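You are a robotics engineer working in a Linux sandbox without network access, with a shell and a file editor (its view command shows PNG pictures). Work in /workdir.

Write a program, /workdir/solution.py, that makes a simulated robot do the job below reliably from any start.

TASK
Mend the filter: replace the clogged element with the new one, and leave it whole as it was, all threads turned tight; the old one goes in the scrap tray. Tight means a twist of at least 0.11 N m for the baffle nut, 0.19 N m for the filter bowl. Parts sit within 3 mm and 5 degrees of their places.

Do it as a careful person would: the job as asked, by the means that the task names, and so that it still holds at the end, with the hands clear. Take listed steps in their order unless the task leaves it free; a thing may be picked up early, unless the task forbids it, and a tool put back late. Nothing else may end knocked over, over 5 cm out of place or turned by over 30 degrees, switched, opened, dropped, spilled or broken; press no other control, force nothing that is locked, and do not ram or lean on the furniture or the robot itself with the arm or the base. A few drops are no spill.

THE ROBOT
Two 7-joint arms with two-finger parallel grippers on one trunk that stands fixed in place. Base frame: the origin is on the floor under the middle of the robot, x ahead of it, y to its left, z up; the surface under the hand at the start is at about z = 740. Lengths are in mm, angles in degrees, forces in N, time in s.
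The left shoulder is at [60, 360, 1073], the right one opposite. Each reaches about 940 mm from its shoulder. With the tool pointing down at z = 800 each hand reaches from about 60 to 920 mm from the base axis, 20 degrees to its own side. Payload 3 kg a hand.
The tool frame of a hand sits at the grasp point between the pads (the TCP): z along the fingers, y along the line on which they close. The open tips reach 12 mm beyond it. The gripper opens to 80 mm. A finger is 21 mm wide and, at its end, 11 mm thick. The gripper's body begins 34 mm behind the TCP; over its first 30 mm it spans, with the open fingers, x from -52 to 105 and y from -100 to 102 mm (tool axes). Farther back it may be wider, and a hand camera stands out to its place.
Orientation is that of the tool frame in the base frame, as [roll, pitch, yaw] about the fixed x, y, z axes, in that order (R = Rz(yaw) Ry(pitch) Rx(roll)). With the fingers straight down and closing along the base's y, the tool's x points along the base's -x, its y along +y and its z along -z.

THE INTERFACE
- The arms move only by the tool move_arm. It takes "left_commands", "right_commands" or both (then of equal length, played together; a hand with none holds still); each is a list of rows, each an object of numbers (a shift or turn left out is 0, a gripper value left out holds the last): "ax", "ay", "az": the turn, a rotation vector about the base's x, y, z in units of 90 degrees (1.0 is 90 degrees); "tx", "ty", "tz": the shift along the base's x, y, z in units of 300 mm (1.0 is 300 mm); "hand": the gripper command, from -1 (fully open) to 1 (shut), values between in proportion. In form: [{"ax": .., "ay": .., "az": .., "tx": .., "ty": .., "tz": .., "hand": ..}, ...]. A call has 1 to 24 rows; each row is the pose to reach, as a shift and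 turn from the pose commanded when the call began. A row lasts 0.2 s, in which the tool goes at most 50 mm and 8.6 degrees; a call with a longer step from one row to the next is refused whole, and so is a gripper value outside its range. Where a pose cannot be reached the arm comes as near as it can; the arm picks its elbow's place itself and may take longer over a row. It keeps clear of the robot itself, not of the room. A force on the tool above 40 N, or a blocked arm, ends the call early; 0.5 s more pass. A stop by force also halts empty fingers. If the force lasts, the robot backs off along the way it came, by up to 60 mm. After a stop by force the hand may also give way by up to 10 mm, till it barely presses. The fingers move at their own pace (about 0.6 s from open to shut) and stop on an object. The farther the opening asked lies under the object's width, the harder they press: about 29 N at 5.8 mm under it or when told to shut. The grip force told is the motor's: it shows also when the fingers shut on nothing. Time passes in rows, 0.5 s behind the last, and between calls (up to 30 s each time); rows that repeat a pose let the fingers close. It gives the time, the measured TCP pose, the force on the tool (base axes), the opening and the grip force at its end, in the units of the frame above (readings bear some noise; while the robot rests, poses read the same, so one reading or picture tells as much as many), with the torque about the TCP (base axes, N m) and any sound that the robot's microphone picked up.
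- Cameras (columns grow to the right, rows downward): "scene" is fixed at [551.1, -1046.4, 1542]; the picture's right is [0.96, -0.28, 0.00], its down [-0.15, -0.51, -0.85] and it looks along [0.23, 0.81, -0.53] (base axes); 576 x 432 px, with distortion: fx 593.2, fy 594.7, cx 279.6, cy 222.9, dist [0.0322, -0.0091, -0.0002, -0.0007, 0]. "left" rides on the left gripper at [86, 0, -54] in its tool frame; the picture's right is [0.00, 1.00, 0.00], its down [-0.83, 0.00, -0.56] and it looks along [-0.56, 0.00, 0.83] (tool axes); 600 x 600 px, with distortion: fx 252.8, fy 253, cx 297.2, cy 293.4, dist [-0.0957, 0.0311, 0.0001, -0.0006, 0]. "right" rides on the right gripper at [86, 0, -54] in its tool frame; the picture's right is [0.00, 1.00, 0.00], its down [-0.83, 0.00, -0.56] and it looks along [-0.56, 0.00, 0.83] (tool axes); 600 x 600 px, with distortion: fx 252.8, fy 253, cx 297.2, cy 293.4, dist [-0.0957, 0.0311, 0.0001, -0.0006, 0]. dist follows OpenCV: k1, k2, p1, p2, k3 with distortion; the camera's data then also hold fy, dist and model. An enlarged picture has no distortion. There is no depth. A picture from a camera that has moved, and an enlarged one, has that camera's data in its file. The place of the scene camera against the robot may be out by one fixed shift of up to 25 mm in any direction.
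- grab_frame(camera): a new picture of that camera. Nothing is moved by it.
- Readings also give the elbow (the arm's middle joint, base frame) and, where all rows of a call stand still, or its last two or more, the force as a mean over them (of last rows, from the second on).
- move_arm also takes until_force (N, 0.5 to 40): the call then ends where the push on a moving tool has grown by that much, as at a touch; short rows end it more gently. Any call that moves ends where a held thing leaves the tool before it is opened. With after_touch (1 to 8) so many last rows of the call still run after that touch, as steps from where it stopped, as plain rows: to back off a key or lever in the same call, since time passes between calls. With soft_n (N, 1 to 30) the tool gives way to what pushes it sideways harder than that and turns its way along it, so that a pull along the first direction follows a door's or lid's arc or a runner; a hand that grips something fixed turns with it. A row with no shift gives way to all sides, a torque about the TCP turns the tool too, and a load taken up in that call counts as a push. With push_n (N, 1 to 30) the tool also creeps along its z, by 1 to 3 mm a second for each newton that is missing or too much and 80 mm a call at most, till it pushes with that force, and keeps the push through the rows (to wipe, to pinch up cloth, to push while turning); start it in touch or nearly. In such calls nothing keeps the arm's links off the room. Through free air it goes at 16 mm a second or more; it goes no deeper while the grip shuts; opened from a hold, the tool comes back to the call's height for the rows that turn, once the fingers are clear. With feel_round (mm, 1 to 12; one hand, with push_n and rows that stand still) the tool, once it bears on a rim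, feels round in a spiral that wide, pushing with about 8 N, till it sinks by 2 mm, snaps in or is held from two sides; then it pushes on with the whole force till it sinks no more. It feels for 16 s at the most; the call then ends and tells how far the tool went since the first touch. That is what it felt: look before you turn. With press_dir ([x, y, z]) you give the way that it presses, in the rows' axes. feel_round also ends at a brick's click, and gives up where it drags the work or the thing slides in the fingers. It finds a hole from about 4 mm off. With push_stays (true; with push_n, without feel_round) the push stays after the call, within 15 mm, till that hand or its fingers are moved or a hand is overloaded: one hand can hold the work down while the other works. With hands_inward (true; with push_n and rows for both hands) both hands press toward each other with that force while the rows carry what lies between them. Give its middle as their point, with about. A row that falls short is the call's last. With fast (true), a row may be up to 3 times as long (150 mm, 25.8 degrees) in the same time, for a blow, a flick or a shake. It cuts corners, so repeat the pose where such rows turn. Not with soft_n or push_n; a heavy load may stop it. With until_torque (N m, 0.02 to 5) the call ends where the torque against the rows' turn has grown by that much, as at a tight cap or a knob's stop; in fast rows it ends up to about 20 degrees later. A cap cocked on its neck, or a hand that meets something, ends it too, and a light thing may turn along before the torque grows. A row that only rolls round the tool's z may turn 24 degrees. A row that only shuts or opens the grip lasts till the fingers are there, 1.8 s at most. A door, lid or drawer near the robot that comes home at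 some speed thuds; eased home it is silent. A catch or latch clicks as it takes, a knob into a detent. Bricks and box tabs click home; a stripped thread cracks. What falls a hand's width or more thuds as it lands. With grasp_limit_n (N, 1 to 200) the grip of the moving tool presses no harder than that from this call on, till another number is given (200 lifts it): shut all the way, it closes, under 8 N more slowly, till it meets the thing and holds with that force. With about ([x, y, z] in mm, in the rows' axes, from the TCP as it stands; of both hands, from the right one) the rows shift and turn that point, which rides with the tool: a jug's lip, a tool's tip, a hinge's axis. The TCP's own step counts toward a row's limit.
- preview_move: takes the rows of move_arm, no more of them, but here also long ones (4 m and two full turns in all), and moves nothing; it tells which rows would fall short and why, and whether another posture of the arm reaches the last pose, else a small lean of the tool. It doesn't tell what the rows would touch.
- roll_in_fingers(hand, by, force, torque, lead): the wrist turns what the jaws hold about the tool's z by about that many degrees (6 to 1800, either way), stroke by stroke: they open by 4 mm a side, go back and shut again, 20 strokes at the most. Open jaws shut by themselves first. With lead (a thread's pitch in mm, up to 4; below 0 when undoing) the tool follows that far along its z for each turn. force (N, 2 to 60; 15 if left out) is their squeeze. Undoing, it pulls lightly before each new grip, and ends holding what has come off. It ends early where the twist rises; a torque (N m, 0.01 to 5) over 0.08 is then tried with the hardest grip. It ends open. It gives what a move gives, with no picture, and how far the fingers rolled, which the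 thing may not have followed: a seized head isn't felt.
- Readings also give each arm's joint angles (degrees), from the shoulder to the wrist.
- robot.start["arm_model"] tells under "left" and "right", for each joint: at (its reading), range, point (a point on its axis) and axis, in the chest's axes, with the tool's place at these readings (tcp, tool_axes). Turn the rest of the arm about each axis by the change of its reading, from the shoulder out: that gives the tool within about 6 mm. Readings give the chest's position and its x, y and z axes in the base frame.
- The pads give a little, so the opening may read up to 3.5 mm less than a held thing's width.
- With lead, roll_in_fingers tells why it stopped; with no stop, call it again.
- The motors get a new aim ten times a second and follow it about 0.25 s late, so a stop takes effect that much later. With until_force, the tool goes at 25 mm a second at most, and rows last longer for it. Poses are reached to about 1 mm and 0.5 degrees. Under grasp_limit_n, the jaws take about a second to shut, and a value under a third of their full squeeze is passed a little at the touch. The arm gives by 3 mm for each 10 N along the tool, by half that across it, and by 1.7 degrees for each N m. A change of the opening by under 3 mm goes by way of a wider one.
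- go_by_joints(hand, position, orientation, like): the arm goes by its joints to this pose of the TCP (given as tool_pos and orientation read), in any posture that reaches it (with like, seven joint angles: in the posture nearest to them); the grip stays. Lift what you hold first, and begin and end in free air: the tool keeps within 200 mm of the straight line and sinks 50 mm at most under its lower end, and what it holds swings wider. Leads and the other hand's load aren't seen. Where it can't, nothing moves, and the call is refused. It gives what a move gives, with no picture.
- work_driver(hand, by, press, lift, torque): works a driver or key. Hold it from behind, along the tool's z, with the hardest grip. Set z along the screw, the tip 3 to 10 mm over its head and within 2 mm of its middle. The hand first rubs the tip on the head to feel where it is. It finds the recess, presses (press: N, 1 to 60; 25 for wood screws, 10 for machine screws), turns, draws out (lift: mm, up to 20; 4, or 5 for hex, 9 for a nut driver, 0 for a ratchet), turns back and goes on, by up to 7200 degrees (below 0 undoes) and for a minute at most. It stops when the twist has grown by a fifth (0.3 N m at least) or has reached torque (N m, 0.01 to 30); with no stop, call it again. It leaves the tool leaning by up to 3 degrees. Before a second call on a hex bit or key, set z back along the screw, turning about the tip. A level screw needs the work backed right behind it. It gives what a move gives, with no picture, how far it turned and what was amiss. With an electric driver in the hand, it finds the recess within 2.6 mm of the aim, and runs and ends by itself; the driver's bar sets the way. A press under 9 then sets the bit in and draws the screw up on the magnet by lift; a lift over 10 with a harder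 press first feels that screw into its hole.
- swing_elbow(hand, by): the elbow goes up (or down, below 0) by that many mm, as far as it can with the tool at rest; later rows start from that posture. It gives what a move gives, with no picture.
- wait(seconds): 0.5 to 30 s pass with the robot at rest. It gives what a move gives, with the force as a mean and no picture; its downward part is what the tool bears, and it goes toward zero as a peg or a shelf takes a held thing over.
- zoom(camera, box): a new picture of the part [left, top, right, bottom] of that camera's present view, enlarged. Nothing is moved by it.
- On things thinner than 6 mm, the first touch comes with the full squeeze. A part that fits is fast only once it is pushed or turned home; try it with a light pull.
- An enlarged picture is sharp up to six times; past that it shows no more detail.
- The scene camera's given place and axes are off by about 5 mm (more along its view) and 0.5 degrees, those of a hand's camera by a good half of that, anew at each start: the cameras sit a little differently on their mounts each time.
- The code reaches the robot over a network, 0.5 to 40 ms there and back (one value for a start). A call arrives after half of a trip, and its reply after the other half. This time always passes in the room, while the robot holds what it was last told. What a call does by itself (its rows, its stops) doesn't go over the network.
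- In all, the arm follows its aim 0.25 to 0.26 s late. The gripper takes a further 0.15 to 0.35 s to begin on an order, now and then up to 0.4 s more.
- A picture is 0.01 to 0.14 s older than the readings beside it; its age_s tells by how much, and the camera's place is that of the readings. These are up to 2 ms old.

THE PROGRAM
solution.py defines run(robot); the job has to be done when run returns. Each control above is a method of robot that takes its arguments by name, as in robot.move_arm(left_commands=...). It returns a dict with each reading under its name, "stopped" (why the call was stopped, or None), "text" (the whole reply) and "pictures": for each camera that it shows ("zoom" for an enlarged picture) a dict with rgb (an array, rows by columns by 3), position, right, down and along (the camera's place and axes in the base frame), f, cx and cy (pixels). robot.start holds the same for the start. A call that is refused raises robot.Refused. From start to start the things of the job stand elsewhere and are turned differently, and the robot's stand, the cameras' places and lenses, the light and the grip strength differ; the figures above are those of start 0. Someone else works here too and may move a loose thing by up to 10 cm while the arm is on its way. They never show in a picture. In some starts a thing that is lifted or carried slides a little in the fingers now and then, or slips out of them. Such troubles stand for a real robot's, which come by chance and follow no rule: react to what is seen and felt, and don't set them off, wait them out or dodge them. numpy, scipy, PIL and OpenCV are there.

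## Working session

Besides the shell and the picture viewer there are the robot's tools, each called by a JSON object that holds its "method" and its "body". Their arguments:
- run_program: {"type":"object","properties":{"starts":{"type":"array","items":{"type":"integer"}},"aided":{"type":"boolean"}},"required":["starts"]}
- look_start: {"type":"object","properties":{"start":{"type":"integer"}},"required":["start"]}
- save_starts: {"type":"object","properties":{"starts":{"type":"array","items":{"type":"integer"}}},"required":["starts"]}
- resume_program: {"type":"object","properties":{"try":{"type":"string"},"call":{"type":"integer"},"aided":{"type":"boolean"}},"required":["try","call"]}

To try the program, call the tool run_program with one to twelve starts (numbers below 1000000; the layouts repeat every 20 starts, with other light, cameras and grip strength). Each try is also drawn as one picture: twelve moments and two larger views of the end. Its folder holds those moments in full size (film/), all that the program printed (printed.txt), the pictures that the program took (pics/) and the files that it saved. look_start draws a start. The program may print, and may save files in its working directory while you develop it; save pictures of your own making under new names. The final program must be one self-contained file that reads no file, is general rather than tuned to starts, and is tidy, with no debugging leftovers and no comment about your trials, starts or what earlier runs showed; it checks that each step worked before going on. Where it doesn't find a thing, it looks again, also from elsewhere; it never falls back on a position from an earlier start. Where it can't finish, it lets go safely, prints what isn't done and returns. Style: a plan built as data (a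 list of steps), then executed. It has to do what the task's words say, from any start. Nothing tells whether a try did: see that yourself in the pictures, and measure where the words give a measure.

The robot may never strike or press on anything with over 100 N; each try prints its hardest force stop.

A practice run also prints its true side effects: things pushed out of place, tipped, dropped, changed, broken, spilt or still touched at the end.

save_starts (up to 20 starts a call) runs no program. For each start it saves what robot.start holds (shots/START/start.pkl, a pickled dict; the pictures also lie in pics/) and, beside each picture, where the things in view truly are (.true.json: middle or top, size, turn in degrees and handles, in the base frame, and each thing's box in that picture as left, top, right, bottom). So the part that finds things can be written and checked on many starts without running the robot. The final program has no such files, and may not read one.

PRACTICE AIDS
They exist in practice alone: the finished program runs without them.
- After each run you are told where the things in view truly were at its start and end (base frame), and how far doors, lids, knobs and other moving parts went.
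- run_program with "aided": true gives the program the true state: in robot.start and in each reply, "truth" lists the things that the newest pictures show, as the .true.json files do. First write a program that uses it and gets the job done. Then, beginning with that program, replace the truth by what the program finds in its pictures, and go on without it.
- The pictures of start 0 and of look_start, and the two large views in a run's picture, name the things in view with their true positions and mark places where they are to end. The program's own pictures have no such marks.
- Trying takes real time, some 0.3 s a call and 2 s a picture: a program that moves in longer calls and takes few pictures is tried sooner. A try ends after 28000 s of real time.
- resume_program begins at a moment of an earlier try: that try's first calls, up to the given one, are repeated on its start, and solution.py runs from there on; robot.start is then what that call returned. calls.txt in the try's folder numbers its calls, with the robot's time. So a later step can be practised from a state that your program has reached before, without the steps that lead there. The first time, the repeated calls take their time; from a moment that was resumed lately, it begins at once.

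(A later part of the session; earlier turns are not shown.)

View /workdir/pics/z.png

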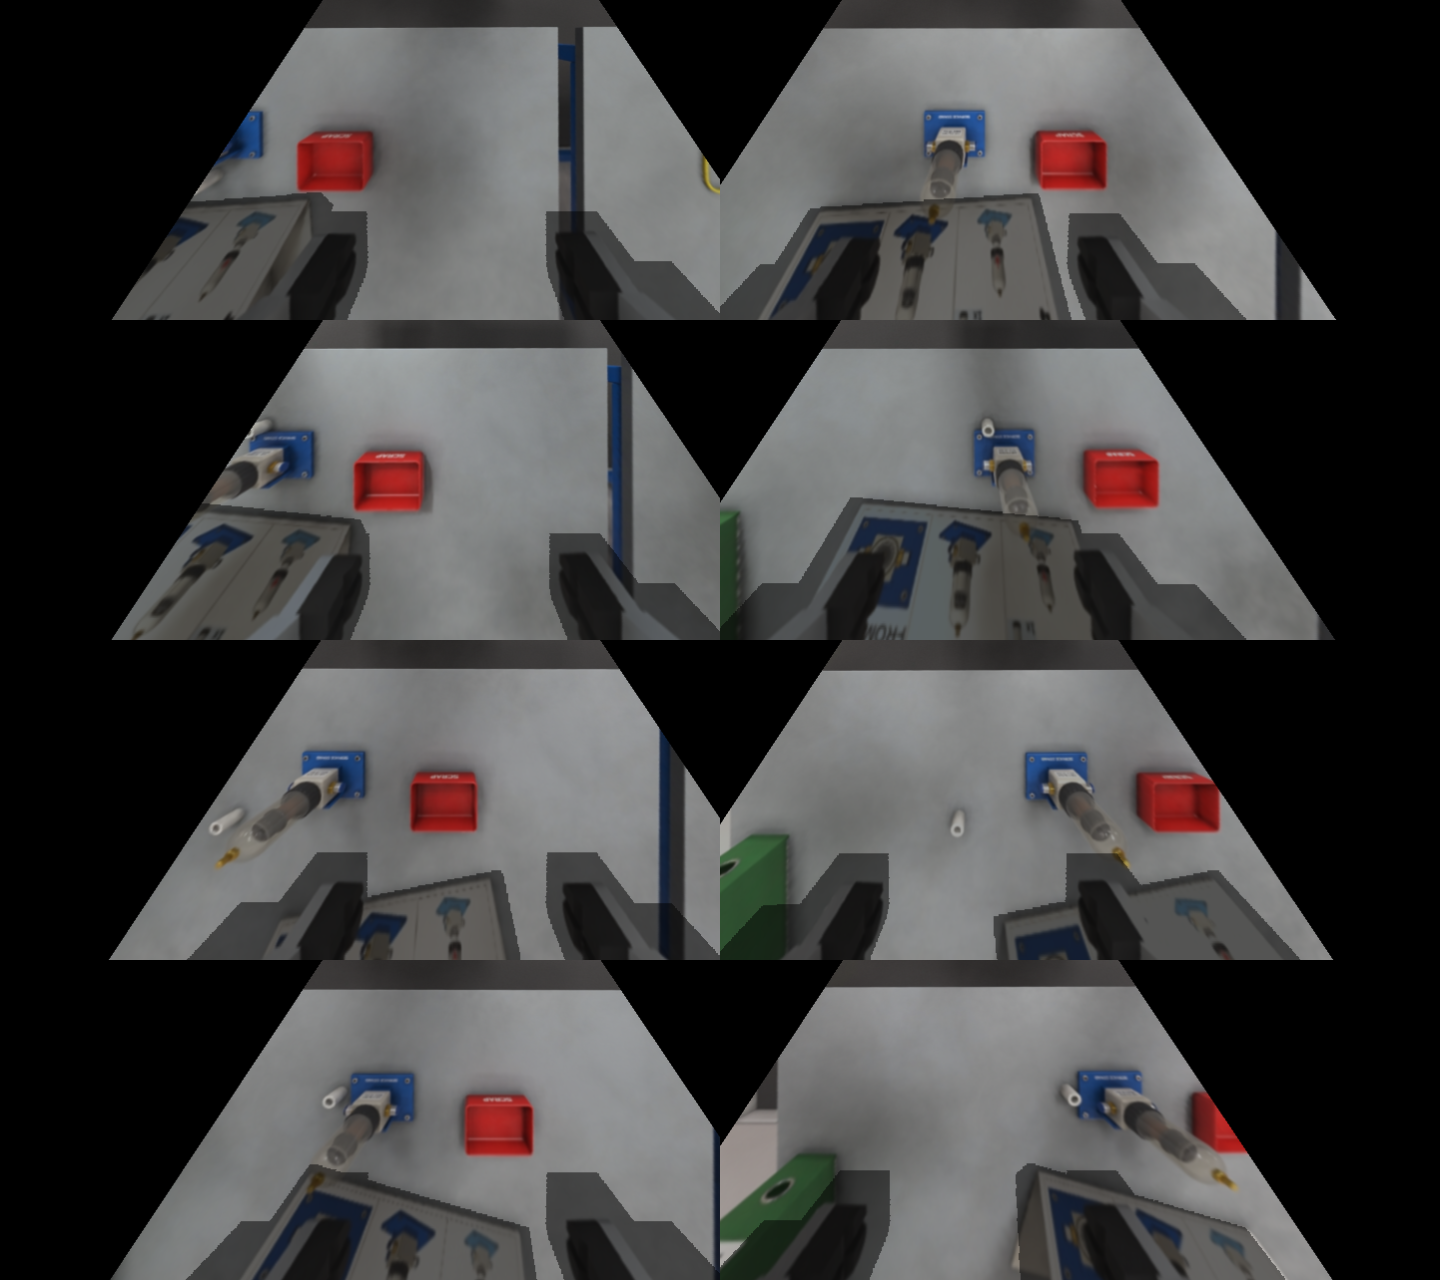

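```bash
cd /workdir && ls -la . dev && cat dev/p1.py
```

```text
.:
total 40
drwxr-xr-x  7 agent agent 4096 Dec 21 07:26 .
drwxr-xr-x 22 root  root  4096 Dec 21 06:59 ..
drwxr-xr-x  2 agent agent 4096 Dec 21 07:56 dev
drwxr-xr-x  2 agent agent 4096 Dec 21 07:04 pics
drwxr-xr-x 20 agent agent 4096 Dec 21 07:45 runs
drwxr-xr-x 22 agent agent 4096 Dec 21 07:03 shots
-rw-r--r--  1 agent agent 6022 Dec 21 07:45 solution.py
drwxr-xr-x  3 agent agent 4096 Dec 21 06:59 start0

dev:
total 80
drwxr-xr-x 2 agent agent  4096 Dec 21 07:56 .
drwxr-xr-x 7 agent agent  4096 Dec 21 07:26 ..
-rw-r--r-- 1 agent agent  4137 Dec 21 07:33 base.py
-rw-r--r-- 1 agent agent  1078 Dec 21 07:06 e1.py
-rw-r--r-- 1 agent agent  1097 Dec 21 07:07 e2.py
-rw-r--r-- 1 agent agent  2372 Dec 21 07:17 e3.py
-rw-r--r-- 1 agent agent  2262 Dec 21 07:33 e4.py
-rw-r--r-- 1 agent agent  1760 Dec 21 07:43 e5.py
-rw-r--r-- 1 agent agent  1885 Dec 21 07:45 e6.py
-rw-r--r-- 1 agent agent  5423 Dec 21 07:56 p1.py
-rw-r--r-- 1 agent agent 15069 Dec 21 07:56 p2.py
-rw-r--r-- 1 agent agent   523 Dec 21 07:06 sheet.py
-rw-r--r-- 1 agent agent  2274 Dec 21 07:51 t1.py
-rw-r--r-- 1 agent agent  1912 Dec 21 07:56 t2.py
-rw-r--r-- 1 agent agent  1581 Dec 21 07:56 tv.py
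"""Change the element of an air filter that is bolted, bowl up, to a service stand.

Lengths are in mm, angles in degrees, forces in N and twists in N m. A round part's pose is the
middle of its foot and the unit vector of its axis. PLAN, at the end, lists the steps of the job.
"""
from collections import namedtuple
from dataclasses import dataclass
from itertools import product

import cv2
import numpy as np
from scipy.optimize import least_squares
from scipy.spatial.transform import Rotation

# ----------------------------------------------------------------------------- the things

BENCH = 740.0
UP = np.array([0.0, 0.0, 1.0])

Pose = namedtuple("Pose", "foot axis")
Thread = namedtuple("Thread", "pitch length least aim")


@dataclass(frozen=True)
class Part:
    name: str
    colour: str
    drums: tuple  # (radius, from, to) along the axis, from the foot
    bore: float  # radius of the hole that shows in the end faces
    width: float  # where the pads take it
    grip: float  # height of the pads' middle over the foot
    seat: float  # height of the foot over the bench when fitted
    mouth: float  # height over the bench that the foot must clear to come off
    rests: tuple  # (angle of the axis from upright, height of the foot) when left on a flat
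    thread: Thread = None

    @property
    def height(self):
        return self.drums[-1][2]

    @property
    def radius(self):
        return self.drums[0][0]


TUBE = dict(drums=((11.4, 0, 32),), bore=6.6, width=23, grip=20.5, seat=76, mouth=118,
            rests=((0, 0), (90, 11.5)))
OLD = Part("clogged element", "brown", **TUBE)
NEW = Part("new element", "white", **TUBE)
NUT = Part("baffle nut", "black", ((16, 0, 2.5), (12.8, 2.5, 16)), bore=3.5, width=26, grip=13,
           seat=108, mouth=118, rests=((0, 0), (102.5, 16.1), (180, 16)),
           thread=Thread(pitch=1.0, length=6.0, least=0.11, aim=0.22))
BOWL = Part("filter bowl", "black", ((23.2, 0, 20), (21, 20, 71), (6, 86, 92), (3.6, 92, 100)),
            bore=0, width=42, grip=65.5, seat=62, mouth=124, rests=((0, 0), (92.5, 24.2)),
            thread=Thread(pitch=1.5, length=4.5, least=0.19, aim=0.36))
PARTS = (BOWL, NUT, OLD, NEW)

SCREWS = np.array([[-35, -50, 0], [-35, 50, 0], [35, 50, 0], [35, -50, 0]], float)
SCREW_TOP = 11.4
PLATE, HEAD, PORTS = (45, 60, 8), (33, 26, 62), (11, 52, 54)  # half length, half width, height
TRAY, TRAY_FLOOR = (45, 60, 35), 4.0
BOARD_WIDTH, BOARD_FACE, BOARD_LEAN = 420, 297, 27


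class Trouble(Exception):
    """A step did not work."""


# ----------------------------------------------------------------------------- geometry

def unit(v):
    return v / (np.linalg.norm(v, axis=-1, keepdims=True) + 1e-12)


def turn(axis, degrees):
    return Rotation.from_rotvec(np.multiply.outer(degrees, axis), degrees=True)


def angle_between(a, b):
    return np.degrees(np.arccos(np.clip(np.dot(unit(a), unit(b)), -1, 1)))


def direction(tip, heading):
    """The unit vector that leans from upright by tip, toward heading."""
    tip, heading = np.broadcast_arrays(np.radians(tip), np.radians(heading))
    return np.stack([np.sin(tip) * np.cos(heading), np.sin(tip) * np.sin(heading), np.cos(tip)], -1)


class Box:
    def __init__(self, centre, half, rotation=Rotation.identity()):
        self.centre, self.half = np.array(centre, float), np.array(half, float)
        self.axes = rotation.as_matrix()

    @classmethod
    def standing(cls, xy, size, yaw):
        return cls([*xy[:2], BENCH + size[2] / 2], [size[0], size[1], size[2] / 2], turn(UP, yaw))

    @classmethod
    def between(cls, low, high):
        return cls(np.add(low, high) / 2, np.abs(np.subtract(high, low)) / 2)

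    def distance(self, points):
        out = np.abs((points - self.centre) @ self.axes) - self.half
        return np.linalg.norm(np.maximum(out, 0), axis=-1) + np.minimum(out.max(-1), 0)

    def skin(self, spacing=1e9):
        """Points on the surface; by default just the corners."""
        ticks = [np.linspace(-1, 1, int(np.ceil(2 * h / spacing)) + 1) for h in self.half]
        grid = np.array(list(product(*ticks)))
        return self.centre + (grid[np.abs(grid).max(1) == 1] * self.half) @ self.axes.T


class Drum:
    def __init__(self, pose, radius, low, high):
        self.centre = pose.foot + pose.axis * (low + high) / 2
        self.axis, self.radius, self.half = pose.axis, radius, (high - low) / 2

    def distance(self, points):
        rel = points - self.centre
        along = rel @ self.axis
        across = np.linalg.norm(rel - along[..., None] * self.axis, axis=-1) - self.radius
        along = np.abs(along) - self.half
        outside = np.hypot(np.maximum(along, 0), np.maximum(across, 0))
        return outside + np.minimum(np.maximum(along, across), 0)

    def skin(self, spacing=1e9):
        side = unit(np.cross(self.axis, [0.3, 0.9, 0.1]))
        ring = turn(self.axis, np.arange(0, 360, 30)).apply(side) * self.radius
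        levels = np.linspace(-self.half, self.half, int(np.ceil(2 * self.half / spacing)) + 1)
        return np.concatenate([self.centre + ring + self.axis * h for h in levels])


def solids(part, pose):
    return [Drum(pose, *drum) for drum in part.drums]


def stand_solids(xy, yaw):
    foot = Pose(np.array([*xy, BENCH]), UP)
    return ([Box.standing(xy, size, yaw) for size in (PLATE, HEAD, PORTS)]
            + [Drum(foot, 20, 62, 76), Drum(foot, 5.5, 76, 118)])
```

```bash
cd /workdir && cat dev/p2.py && cat dev/tv.py && cat dev/t2.py
```

```text
# ----------------------------------------------------------------------------- seeing

class View:
    """An enlarged (so undistorted) picture. mount corrects the camera's given place and axes."""

    def __init__(self, picture, mount=np.zeros(6)):
        given = np.array([picture[name] for name in ("right", "down", "along")])
        self.picture = picture
        self.eye = picture["position"] + mount[:3] @ given
        self.axes = Rotation.from_rotvec(mount[3:], degrees=True).as_matrix().T @ given
        self.f, self.centre = picture["f"], np.array([picture["cx"], picture["cy"]])
        self.blurs = {}

    def project(self, points):
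        local = (points - self.eye) @ self.axes.T
        return self.centre + self.f * local[..., :2] / np.maximum(local[..., 2:], 1.0)

    def tones(self, sigma):
        """The log of the colours, blurred, so that differences are contrasts."""
        if sigma not in self.blurs:
            logs = np.log(self.picture["rgb"].astype(np.float32) + 12)
            self.blurs[sigma] = cv2.GaussianBlur(logs, (0, 0), sigma)
        return self.blurs[sigma]

    def cover(self, bodies, margin=3):
        """1 where the picture is free of these bodies, else 0."""
        free = np.ones(self.picture["rgb"].shape[:2], np.uint8)
        for body in bodies:
            corners = np.clip(self.project(body.skin()), -1e4, 1e4).astype(np.int32)
            cv2.fillConvexPoly(free, cv2.convexHull(corners), 0)
        return cv2.erode(free, np.ones((2 * margin + 1,) * 2, np.uint8)).astype(np.float32)


def sample(image, pixels):
    pixels = pixels.astype(np.float32)
    return cv2.remap(image, pixels[..., 0], pixels[..., 1], cv2.INTER_LINEAR)


class Chart:
    """A level grid of points; a view drawn on it shows that plane as seen from straight above."""

    def __init__(self, centre, half, step, z):
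        self.step = step
        ticks = [c + step * np.arange(-round(h / step), round(h / step) + 1)
                 for c, h in zip(centre, half)]
        self.points = np.stack(np.broadcast_arrays(ticks[0][:, None], ticks[1][None], z), -1)

    def draw(self, view, hidden=(), sigma=0.6):
        """The view's tones on the grid, and where they are in sight."""
        pixels = view.project(self.points)
        return sample(view.tones(sigma), pixels), sample(view.cover(hidden), pixels) > 0.99

    def blur(self, image, mm, weight):
        weight = weight.astype(np.float32)
        smooth = [cv2.GaussianBlur(x, (0, 0), mm / self.step) for x in (image * weight, weight)]
        return smooth[0] / (smooth[1] + 1e-3)

    def patches(self, mask, least):
        """The connected patches of at least that area, each as points, the largest first."""
        count, labels, stats, _ = cv2.connectedComponentsWithStats(mask.astype(np.uint8))
        order = sorted(range(1, count), key=lambda i: -stats[i, cv2.CC_STAT_AREA])
        return [self.points[labels == i][:, :2] for i in order
                if stats[i, cv2.CC_STAT_AREA] * self.step ** 2 >= least]


def bench_chart(step=2.0, z=BENCH):
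    return Chart((820, 0), (320, 720), step, z)


def balance(tones, seen):
    """Tones as contrasts to the bench, which fills most of a wide view."""
    return tones - np.median(tones[seen], axis=0)


def hue(tones, colour):
    r, g, b = np.moveaxis(tones, -1, 0)
    if colour == "blue":
        return b - r > 0.6
    if colour == "green":
        return g - np.maximum(r, b) > 0.25
    if colour == "red":
        return (r - g > 0.8) & (g - b < 0.3 * (r - g))
    if colour == "brown":
        return (r - g > 0.3) & (g - b > 0.35 * (r - g)) & (g - b < 1.3 * (r - g))
    return np.ptp(tones, axis=-1) < 0.3


def rectangle(points):
    """Middle, half sizes (short side first) and yaw of the least rectangle round the points."""
    centre, (a, b), yaw = cv2.minAreaRect(points.astype(np.float32))
    if a > b:
        a, b, yaw = b, a, yaw + 90
    return np.array(centre), np.array([a, b]) / 2, (yaw + 90) % 180 - 90


def find_board(chart, drawings, beyond):
    """The leaning instruction board, by the dark-to-bright step along its foot."""
    steps = []
    for tones, seen in drawings:
        grey = tones.mean(-1)
        step = np.minimum(np.roll(grey, -3, 0), np.roll(grey, -6, 0)) - np.roll(grey, 2, 0)
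        valid = np.roll(seen, -6, 0) & np.roll(seen, 2, 0) & (chart.points[..., 0] > beyond)
        valid &= np.roll(grey, -3, 0) > 0
        steps.append(np.clip(step / 0.3, 0, 1) * valid)
    steps = np.max(steps, axis=0).astype(np.float32)
    steps[-8:] = 0
    reach = int(BOARD_WIDTH / 2 / chart.step)
    best = (0, None, None)
    for yaw in np.arange(-40, 41, 1.0):
        line = np.zeros((2 * reach + 1,) * 2, np.float32)
        along = np.arange(-reach, reach + 1)
        line[np.rint(reach - along * np.sin(np.radians(yaw))).astype(int),
             np.rint(reach + along * np.cos(np.radians(yaw))).astype(int)] += 1 / len(along)
        score = cv2.filter2D(steps, -1, line, borderType=cv2.BORDER_CONSTANT)
        if score.max() > best[0]:
            best = (score.max(), chart.points.reshape(-1, 3)[score.argmax()], yaw)
    score, foot, yaw = best
    if score < 0.35:
        return None
    rotation = turn(UP, yaw) * turn([0, 1, 0], BOARD_LEAN)
    return Box(foot + rotation.apply([30, 0, BOARD_FACE / 2]),
               [30, BOARD_WIDTH / 2 + 15, BOARD_FACE / 2], rotation)


def find_tray(view, hidden):
    """The tray's middle and yaw, from the outline that its red rim and foot make together."""
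    chart = bench_chart(1.5, BENCH + TRAY[2])
    tones, seen = chart.draw(view, hidden)
    patches = chart.patches(hue(balance(tones, seen), "red") & seen, 6000)
    if not patches:
        return None
    hull = cv2.convexHull(patches[0].astype(np.float32))[:, 0]
    ways = direction(90, np.arange(0, 360, 10))[:, :2]
    extent = (hull @ ways.T).max(0)

    def misfit(guess):
        corners = Box.standing(guess[:2], np.subtract(TRAY, (2, 2, 0)), guess[2]).skin()
        stretch = (BENCH + TRAY[2] - view.eye[2]) / (corners[:, 2:] - view.eye[2])
        return ((view.eye + (corners - view.eye) * stretch)[:, :2] @ ways.T).max(0) - extent

    centre, _, yaw = rectangle(hull)
    fit = min((least_squares(misfit, [*centre, yaw + d]) for d in (0, 90)), key=lambda f: f.cost)
    return (fit.x[:2], fit.x[2]) if np.abs(fit.fun).max() < 6 else None


def screw_match(view, chart):
    """How like a screw head (a bright ring round a dark socket) each place of the chart looks."""
    red = np.exp(chart.draw(view)[0][..., 0])
    reach = round(6 / chart.step)
    radius = np.hypot(*np.mgrid[-reach:reach + 1, -reach:reach + 1]) * chart.step
    ring = cv2.GaussianBlur(((radius > 2.5) & (radius < 5)).astype(np.float32), (0, 0), 0.3 / chart.step)
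    return np.pad(cv2.matchTemplate(red, ring, cv2.TM_CCOEFF_NORMED), reach), red


def find_screw_pattern(view, xy):
    """The stand's middle and yaw near xy, by at least three of its four screws."""
    chart = Chart(xy, (110, 110), 0.5, BENCH + SCREW_TOP)
    match = cv2.dilate(screw_match(view, chart)[0], np.ones((7, 7), np.uint8))
    best = (0, None, None)
    for yaw in np.arange(-90, 90, 1.5):
        shifts = np.rint(turn(UP, yaw).apply(SCREWS)[:, :2] / chart.step).astype(int)
        layers = np.array([np.roll(match, -shift, (0, 1)) for shift in shifts])
        score = (layers.sum(0) - 0.8 * layers.min(0)) / 3.2
        if score.max() > best[0]:
            best = (score.max(), chart.points.reshape(-1, 3)[score.argmax(), :2], yaw)
    return best[1:] if best[0] > 0.6 else None


def find_screws(view, xy, yaw):
    """(screw, pixel) for each screw of the stand that shows clearly."""
    found = []
    for screw in SCREWS:
        chart = Chart(xy + turn(UP, yaw).apply(screw)[:2], (15, 15), 0.2, BENCH + SCREW_TOP)
        match, red = screw_match(view, chart)
        if match.max() < 0.75:
            continue
        spot = chart.points.reshape(-1, 3)[match.argmax()]
        for _ in range(3):
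            radius = np.linalg.norm(chart.points - spot, axis=-1)
            bright, dark = np.median(red[(radius > 3.2) & (radius < 4)]), np.median(red[radius < 1.5])
            socket = np.clip(2 * (bright - red) / max(bright - dark, 1) - 0.5, 0, 1) * (radius < 3.5)
            spot = np.average(chart.points.reshape(-1, 3), axis=0, weights=socket.ravel() + 1e-9)
        found.append((screw, view.project(spot)))
    return found


def solve_mount(sightings, xy, yaw):
    """Camera mount and stand together, from (picture, screw, pixel) seen from several sides."""
    def misfit(guess):
        place, spin = np.array([*guess[6:8], BENCH + SCREW_TOP + guess[8]]), turn(UP, guess[9])
        errors = [View(picture, guess[:6]).project(place + spin.apply(screw)) - pixel
                  for picture, screw, pixel in sightings]
        return np.r_[np.concatenate(errors) / 0.5, guess[:3] / 2.5, guess[3:6] / 0.25, guess[8] / 0.5]

    fit = least_squares(misfit, np.r_[np.zeros(6), xy, 0, yaw], loss="soft_l1")
    return fit.x[:6], fit.x[6:8], fit.x[9], 0.5 * np.median(np.abs(fit.fun[:2 * len(sightings)]))


def outline(part, pose, eye):
    """Points on the part's edges for many poses at once, their tangents, and which are in sight."""
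    foot, axis = pose.foot[:, None], pose.axis[:, None]
    level = ((eye - foot) * axis).sum(-1)
    toward = eye - foot - level[..., None] * axis
    away, toward = np.linalg.norm(toward, axis=-1), unit(toward)
    aside = np.cross(axis, toward)
    rows = []

    def add(radius, angle, height, round_edge, shows=True):
        rows.append(np.broadcast_arrays(radius, angle + 0 * level, height, round_edge, shows))

    for radius, low, high in part.drums:
        graze = np.arccos(np.minimum(radius / away, 1))
        arc = np.linspace(-1, 1, int(np.clip(2 * radius, 10, 28)))[None] * 0.97
        add(radius, arc * np.where(level > high, np.pi, graze), high, 1)
        add(radius, arc * np.where(level < low, np.pi, graze), low, 1)
        heights = np.linspace(low, high, int(np.clip((high - low) / 3, 1, 10)) + 2)[None, 1:-1]
        for side in (-1, 1):
            add(radius, side * graze, heights, 0, away > radius)
    if part.bore:
        add(part.bore, np.linspace(-3, 3, 16)[None], np.where(level > 0, part.height, 0), 1,
            (level > part.height) | (level < 0))
    radius, angle, height, round_edge, shows = (np.concatenate(c, 1) for c in zip(*rows))
    x, y = radius * np.cos(angle), radius * np.sin(angle)
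    for size, low, high in part.drums[:2] if part is NUT else part.drums[:1]:
        rise = np.where(np.abs(level - height) < 1e-6, 1e-6, level - height)
        enter, leave = np.sort(np.clip([(low - height) / rise, (high - height) / rise], 0, 1), 0)
        nearest = np.clip((x * (x - away) + y * y) / ((away - x) ** 2 + y * y), enter, leave)
        inside = np.hypot(x + (away - x) * nearest, y * (1 - nearest)) < size - 0.3
        shows = shows & ~(inside & (leave - enter > 1e-3))
    points = foot + x[..., None] * toward + y[..., None] * aside + height[..., None] * axis
    around = unit(x[..., None] * aside - y[..., None] * toward)
    return points, np.where(round_edge[..., None] > 0, around, axis), shows


def edge_score(view, part, pose, sigma):
    """For many poses: the share (0 to 1) of the part's edges along which the picture has one."""
    points, tangents, shows = outline(part, pose, view.eye)
    pixels = view.project(points)
    normals = unit(view.project(points + tangents) - pixels)[..., ::-1] * [sigma, -sigma]
    tones = view.tones(sigma)
    step = np.linalg.norm(sample(tones, pixels + normals) - sample(tones, pixels - normals), axis=-1)
    framed = ((pixels > 2 * sigma) & (pixels < np.array(tones.shape[1::-1]) - 2 * sigma - 1)).all(-1)
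    return (step / (step + 0.1) * (shows & framed)).sum(1) / np.maximum(shows.sum(1), 1)


def fit_pose(view, part, make_pose, guess, spread, crowd=300):
    """Search round the guess, from blurred to sharp, for the pose that fits the picture's edges."""
    rng = np.random.default_rng(0)
    mean, cov = np.array(guess, float), np.diag(np.square(spread, dtype=float))
    per_mm = view.f / np.linalg.norm(make_pose(mean[None]).foot - view.eye)
    for mm in (1.6, 1.1, 0.8, 0.8, 0.5, 0.5, 0.3, 0.3, 0.2, 0.2, 0.2):
        sigma = max(0.8, round(mm * per_mm * 2) / 2)
        tries = np.vstack([mean, rng.multivariate_normal(mean, cov, crowd)])
        scores = edge_score(view, part, make_pose(tries), sigma)
        elite = tries[np.argsort(-scores)[:crowd // 12]]
        mean, cov = elite[:crowd // 40].mean(0), 1.5 * np.cov(elite.T) + 0.05 * cov
    pose = make_pose(mean[None])
    return float(edge_score(view, part, pose, sigma)[0]), Pose(pose.foot[0], pose.axis[0])


def fit_resting(view, part, xy, floor, spread, rests=None):
    """(score, pose) of the part left on a flat, its thick end's middle within spread of xy."""
    middle = part.drums[0][2] / 2 if part is BOWL else part.height / 2
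    results = []
    for tip, height in rests or part.rests:
        def make_pose(p):
            axis = direction(tip, p[:, 2])
            return Pose(np.c_[p[:, :2] - middle * axis[:, :2], np.full(len(p), floor + height)], axis)

        lying = 0 < tip < 180
        ticks = np.linspace(-spread, spread, 9)
        headings = np.arange(0, 180 if tip == 90 else 360, 15) if lying else [0]
        grid = np.array(list(product(xy[0] + ticks, xy[1] + ticks, headings)))
        sigma = max(0.8, round(0.25 * spread * view.f / np.linalg.norm([*xy, floor] - view.eye)))
        scores = edge_score(view, part, make_pose(grid), sigma)
        for _ in range(3 if lying else 1):
            guess = grid[scores.argmax()]
            results.append(fit_pose(view, part, make_pose, guess, (spread / 4, spread / 4, 8), 120))
            scores[np.abs((grid[:, 2] - guess[2] + 180) % 360 - 180) < 40] = 0
    return max(results, key=lambda result: result[0])


def likely_spots(view, colour, hidden, most=3):
    """Where a small thing of that colour may lie on the bench, the likeliest first."""
    chart = bench_chart(2.0, BENCH + (22 if colour == "white" else 12))
    tones, seen = chart.draw(view, hidden)
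    if seen.sum() < 500:
        return []
    tones = balance(tones, seen)
    grey, plain = tones.mean(-1), hue(tones, "plain")
    if colour == "brown":
        strength, least = chart.blur(hue(tones, "brown"), 7, seen), 0.3
    elif colour == "black":
        dark = plain & (grey - chart.blur(grey, 40, seen & (grey > -0.5)) < -0.55)
        strength, least = chart.blur(dark, 9, seen) - chart.blur(dark, 30, seen), 0.2
    else:
        grey = np.where(plain, np.maximum(grey, -0.4), -0.2)
        bright = np.maximum(grey - chart.blur(grey, 18, seen), 0)
        strength, least = chart.blur(bright, 6, seen) - chart.blur(bright, 18, seen), 0.025
    strength = np.where(seen, strength, 0).astype(np.float32)
    peaks = (strength > least) & (strength == cv2.dilate(strength, np.ones((17, 17), np.uint8)))
    return list(chart.points[peaks][np.argsort(-strength[peaks])[:most], :2])

import pickle,glob,time,sys,json
exec(open('dev/p1.py').read()+open('dev/p2.py').read())
from PIL import Image
np.set_printoptions(suppress=True,precision=2)
def undist(p):
    if 'dist' not in p: return p
    K=np.array([[p['f'],0,p['cx']],[0,p['fy'],p['cy']],[0,0,1]]); K2=K.copy(); K2[1,1]=p['f']
    q=dict(p); q['rgb']=cv2.undistort(p['rgb'],K,np.array(p['dist']),None,K2); q.pop('dist'); return q
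def load(f):
    p={k:(np.array(v) if isinstance(v,list) else v) for k,v in json.load(open(f[:-4]+'.json')).items()}
    p['rgb']=np.array(Image.open(f).convert('RGB')); return undist(p)
class Moved:
    def __init__(s,b,p,R): s.b,s.p,s.R=b,p,R
    def skin(s): return s.p+s.R.apply(s.b.skin())
def handcover(pos,ori,gap):
    R=Rotation.from_euler('xyz',ori,degrees=True); g=gap/2
    B=[Box.between((-11,s*(g-1),-8),(11,s*(g+17),14)) for s in (-1,1)]+[Box.between((-12,s*(g+8),-36),(12,s*(g+28),-2)) for s in (-1,1)]+[Box.between((-24,-105,-60),(26,105,-32))]
    return [Moved(b,np.array(pos),R) for b in B]
def overlay(view,part,pose,im=None):
    im=view.picture['rgb'].copy() if im is None else im
    P,T,S=outline(part,Pose(pose.foot[None],pose.axis[None]),view.eye)
    for u in view.project(P[S]): cv2.circle(im,(int(round(u[0])),int(round(u[1]))),1,(0,255,0),-1)
    return im
def tile(ims,cols,size=400):
    ims=[cv2.resize(i,(size,size*i.shape[0]//i.shape[1]),interpolation=cv2.INTER_AREA) for i in ims]
    ims+=[np.zeros_like(ims[0])]*(-len(ims)%cols)
    Image.fromarray(np.vstack([np.hstack(ims[i:i+cols]) for i in range(0,len(ims),cols)])).save('pics/z.png')
exec(open('dev/tv.py').read())
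ims=[]
for f in sorted(glob.glob('runs/009*/views.pkl')):
    V=pickle.load(open(f,'rb')); T=V[-1]['truth']; c=np.array(T['filter bowl']['centre']); t0=time.time()
    S=[(View(undist(v['pic'])),handcover(v['pos'],v['ori'],v['gap'])) for v in V[:2]]
    ch=bench_chart(); D=[]
    for v,h in S:
        t,s=ch.draw(v,h); D.append((balance(t,s),s))
    board=find_board(ch,D,820)
    foot=board.centre-board.axes@[30,0,BOARD_FACE/2]
    print(f[9:16],'board',foot,np.degrees(np.arctan2(board.axes[1,0],board.axes[0,0])).round(1),{k:T['leaflet'][k] for k in ('centre','yaw')} if 'leaflet' in T else '')
    for v,h in S:
        t,s=ch.draw(v,h+[board]); t=balance(t,s)
        P=ch.patches(hue(t,'blue')&s,2500); tr=find_tray(v,h+[board])
        hid=h+[board]+stand_solids(c[:2],0)[1:]+solids(BOWL,Pose(np.r_[c[:2],802],UP))
        sp=likely_spots(v,'white',hid)
        e=np.array(T['new element']['centre'][:2])
        fits=[fit_resting(v,NEW,q,BENCH,12) for q in sp]
        print('   plate',[rectangle(p)[0]-c[:2] for p in P],'tray',tr and (tr[0]-c[:2]-[40,220],round(tr[1],1)),'new',[(round(s_,2),(p.foot[:2]-e).round(0),int(p.axis[2]>.9)) for s_,p in fits])
        if len(ims)<8: ims.append((np.clip(np.exp(t)*128,0,255)*(.5+.5*s[...,None])).astype('u1'))
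    C=[v for v in V if v['tag']=='calib']
    xy,yaw=find_screw_pattern(View(C[0]['pic']),c[:2]+[8,-9])
    for grp in (C[:5],C[1:4],C[5:]):
        sights=[(v['pic'],s,p) for v in grp for s,p in find_screws(View(v['pic']),xy,yaw)]
        m,xy2,yaw2,err=solve_mount(sights,xy,yaw); print('   cal',len(sights),m,xy2-c[:2],round(yaw2,2),round(err,2))
        if grp[0]['hand']=='right' and len(grp)!=3: mr=m
    for v in V:
        if v['tag']=='element':
            s_,p=fit_resting(View(v['pic'],mr),NEW,e+[3,-2],BENCH,8); print('   close',round(s_,2),p.foot[:2]-e,p.axis, round(time.time()-t0,1))
tile(ims,2,720)
```

```bash
cd /workdir && cat dev/base.py && cat dev/e6.py && cat dev/sheet.py && nproc && free -g
```

```text
import time
import numpy as np
from scipy.spatial.transform import Rotation as Rot
SH={'left':np.array([60,360,1073.]),'right':np.array([60,-360,1073.])}
R0=Rot.from_euler('y',180,degrees=True)
def ori(yaw=0.,tilt=(0,0)):
    return Rot.from_rotvec([tilt[0],tilt[1],0],degrees=True)*Rot.from_euler('z',yaw,degrees=True)*R0
def split(R):
    z=R.as_matrix()[:,2]
    ax=np.cross([0,0,-1],z); s=np.linalg.norm(ax)
    t=ax/s*np.degrees(np.arctan2(s,-z[2])) if s>1e-9 else np.zeros(3)
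    y=(Rot.from_rotvec(-t,degrees=True)*R).as_matrix()[:,1]
    return np.degrees(np.arctan2(-y[0],y[1])),t[:2]
def px(p, X):
    d=np.array(X)-p['position']
    return p['cx']+p['f']*d@p['right']/(d@p['along']), p['cy']+p['f']*d@p['down']/(d@p['along'])
def extra(r):
    return ' | '.join(l for l in r['text'].split('\n') if not l.startswith(('left','right','chest','time_s')))
class B:
    def __init__(s,robot):
        s.r=robot; s.last=robot.start; s.truth={}
        s.note(robot.start)
        if 'scene' not in robot.start['pictures']: s.note(robot.wait(seconds=.5))
        s.scene=robot.start['pictures'].get('scene') or robot.grab_frame(camera='scene')['pictures']['scene']
    def note(s,r):
        if 'left_tool_pos' in r or 'right_tool_pos' in r: s.last=r
        for t in r.get('truth') or []: s.truth[t['name']]=t
        return r
    def pose(s,h):
        return np.array(s.last[h+'_tool_pos']),Rot.from_euler('xyz',s.last[h+'_orientation'],degrees=True)
    def state(s,h):
        p,R=s.pose(h); y,t=split(R)
        q=s.last[h+'_joint angles'][6]; d=p-SH[h]
        guess=np.degrees(np.arctan2(d[1],d[0]))+(q if h=='left' else -q)
        return p,y+360*round((guess-y)/360),t
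    def show(s,h,tag=''):
        l=s.last; p,y,t=s.state(h)
        print(tag,'t',l['time_s'],l[h+'_tool_pos'],'yaw %.1f'%y,t.round(1),'F',l[h+'_wrist_force'],'T',l[h+'_wrist_torque'],'gap',l[h+'_finger_gap'],l[h+'_gripper_force'],(l['stopped'] or '')[:int(50)].replace('stopped in row','')+' '+str(l.get('sound','')))
    def rows(s,h,rows,**k):
        return s.note(s.r.move_arm(**{h+'_commands':rows},**k))
    def go(s,h,p=None,yaw=None,tilt=None,d=None,step=40,astep=8,hand=None,hold=0,**k):
        p0,y0,t0=s.state(h)
        p1=p0+(np.zeros(3) if d is None else d) if p is None else np.array(p,float)
        y1=y0 if yaw is None else yaw; t1=t0 if tilt is None else np.array(tilt,float)
        n=max(1,int(np.ceil(max(np.linalg.norm(p1-p0)/step,np.hypot(y1-y0,np.linalg.norm(t1-t0))/astep))))
        at=lambda i:(p0+(p1-p0)*i/n,ori(y0+(y1-y0)*i/n,t0+(t1-t0)*i/n))
        done=0
        while done<n:
            m=min(24-hold,n-done); pb,Rb=at(done); rows=[]; prev=np.zeros(3)
            for i in list(range(1,m+1))+[m]*(hold if done+m==n else 0):
                pi,Ri=at(done+i); a=(pi-pb)/300; v=(Ri*Rb.inv()).as_rotvec(degrees=True); L=np.linalg.norm(v)
                if L>1e-6: v=min((v*(L+360*j)/L for j in (-1,0,1)),key=lambda w:np.linalg.norm(w-prev))
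                prev=v; v=v/90
                row=dict(tx=a[0],ty=a[1],tz=a[2],ax=v[0],ay=v[1],az=v[2])
                if hand is not None: row['hand']=hand
                rows.append({k_:float(v) for k_,v in row.items()})
            r=s.rows(h,rows,**k); done+=m
            if r['stopped']: break
        return r
    def settle(s,h,p,yaw=None,tilt=(0,0),tol=0.3,verbose=False):
        for i in range(5):
            p0,y0,t0=s.state(h)
            if np.abs(p0-p).max()<=tol and np.abs(t0-tilt).max()<0.25: break
            s.go(h,p,yaw,tilt)
            if verbose: s.show(h,'  settle')
    def grip(s,h,gap=None,**k):
        return s.go(h,hand=1 if gap is None else 1-gap/40,**k)
    def cam(s,h):
        p,R=s.pose(h); M=R.as_matrix()
        return dict(position=p+M@[86,0,-54],right=M@[0,1,0],down=M@[-.8265,0,-.563],along=M@[-.563,0,.8265],f=252.8,cx=297.2,cy=293.4)
    def zoom(s,h,X,half):
        c=s.cam(h) if h!='scene' else s.scene
        u,v=px(c,X); u=np.clip(u,half,(576 if h=='scene' else 600)-half); v=np.clip(v,half,(432 if h=='scene' else 600)-half)
        return s.note(s.r.zoom(camera=h,box=[int(u-half),int(v-half),int(u+half),int(v+half)]))
import pickle
LOG=open('log.txt','w')
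def tq(b,h,n=1):
    return np.mean([b.last[h+'_wrist_torque'][2]]+[b.note(b.r.wait(seconds=.5))[h+'_wrist_torque'][2] for i in range(n-1)])
def curve(b,h,steps,tag):
    s=tag+': '
    for a in steps:
        r=b.rows(h,[dict(az=a/90)]); s+='%.1f:%.2f%s '%(b.state(h)[1],b.last[h+'_wrist_torque'][2],extra(r)[:60])
    print(s,file=LOG,flush=True)
def run(robot):
    b=B(robot); out=[]
    c=np.array(b.truth['filter bowl']['centre'])
    h='right'
    if c[1]==-100:
        b.go(h,[600,-200,1000],0,(0,0)); b.grip(h,30)
        b.go('left',[600,100,1030],-90,(0,0)); b.go('left',[600,50,1050],-90,(-56,0))
        for yaw in (0,90,-60,180):
            b.go(h,yaw=yaw,astep=20)
            r=b.zoom('left',[600,-200,1080],150)
            out.append(dict(pic=r['pictures']['zoom'],pos=b.last[h+'_tool_pos'],ori=b.last[h+'_orientation']))
        pickle.dump(out,open('views.pkl','wb'))
        return
    def undo(z,dia,lead,n):
        for i in range(n):
            b.go(h,[c[0],c[1],z],-70,(0,0),astep=20 if i else 8); b.grip(h)
            b.go(h,[c[0],c[1],z+lead*.75],200,astep=20); z+=lead*.75
            if i<n-1: b.grip(h,dia+10)
    b.go(h,[c[0],c[1],930],60,(0,0))
    if c[1]==-150:
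        b.go(h,[c[0],c[1],871],step=10); b.grip(h)
        curve(b,h,[1]*4+[5]*16,'bowl loosen')
        curve(b,h,[-5]*15+[-1]*15+[-2]*25,'bowl tighten')
        curve(b,h,[1]*15,'bowl loosen')
    else:
        undo(871,42,1.5,5); b.go(h,d=[0,0,75]); b.go(h,[640,-400,950],0,(0,0)); b.go(h,[640,-400,825]); b.go(h,d=[0,0,-25],step=3,until_force=4); b.grip(h,80); b.go(h,d=[0,0,110])
        b.go(h,[c[0],c[1],900],60,(0,0)); b.go(h,[c[0],c[1],865],step=10); b.grip(h)
        curve(b,h,[1]*4+[3]*10,'nut loosen')
        curve(b,h,[-3]*7+[-1]*20+[-2]*25,'nut tighten')
        curve(b,h,[1]*15,'nut loosen')
    b.grip(h,70); b.go(h,d=[0,0,60])
import sys,glob
from PIL import Image,ImageDraw
def sheet(fs,out,cols=3,size=600):
    rows=(len(fs)+cols-1)//cols
    W=Image.new('RGB',(size*cols,size*rows))
    for i,f in enumerate(fs):
        im=Image.open(f).convert('RGB'); im.thumbnail((size,size))
        ImageDraw.Draw(im).text((4,4),'/'.join(f.split('/')[1:]).replace('pics/',''),fill=(255,0,255))
        W.paste(im,(size*(i%cols),size*(i//cols)))
    W.save(out)
if __name__=='__main__':
    sheet(sys.argv[3:],'pics/z.png',int(sys.argv[1]),int(sys.argv[2]))
2
               total        used        free      shared  buff/cache   available
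Mem:               3           0           3           0           0           3
Swap:              0           0           0
```

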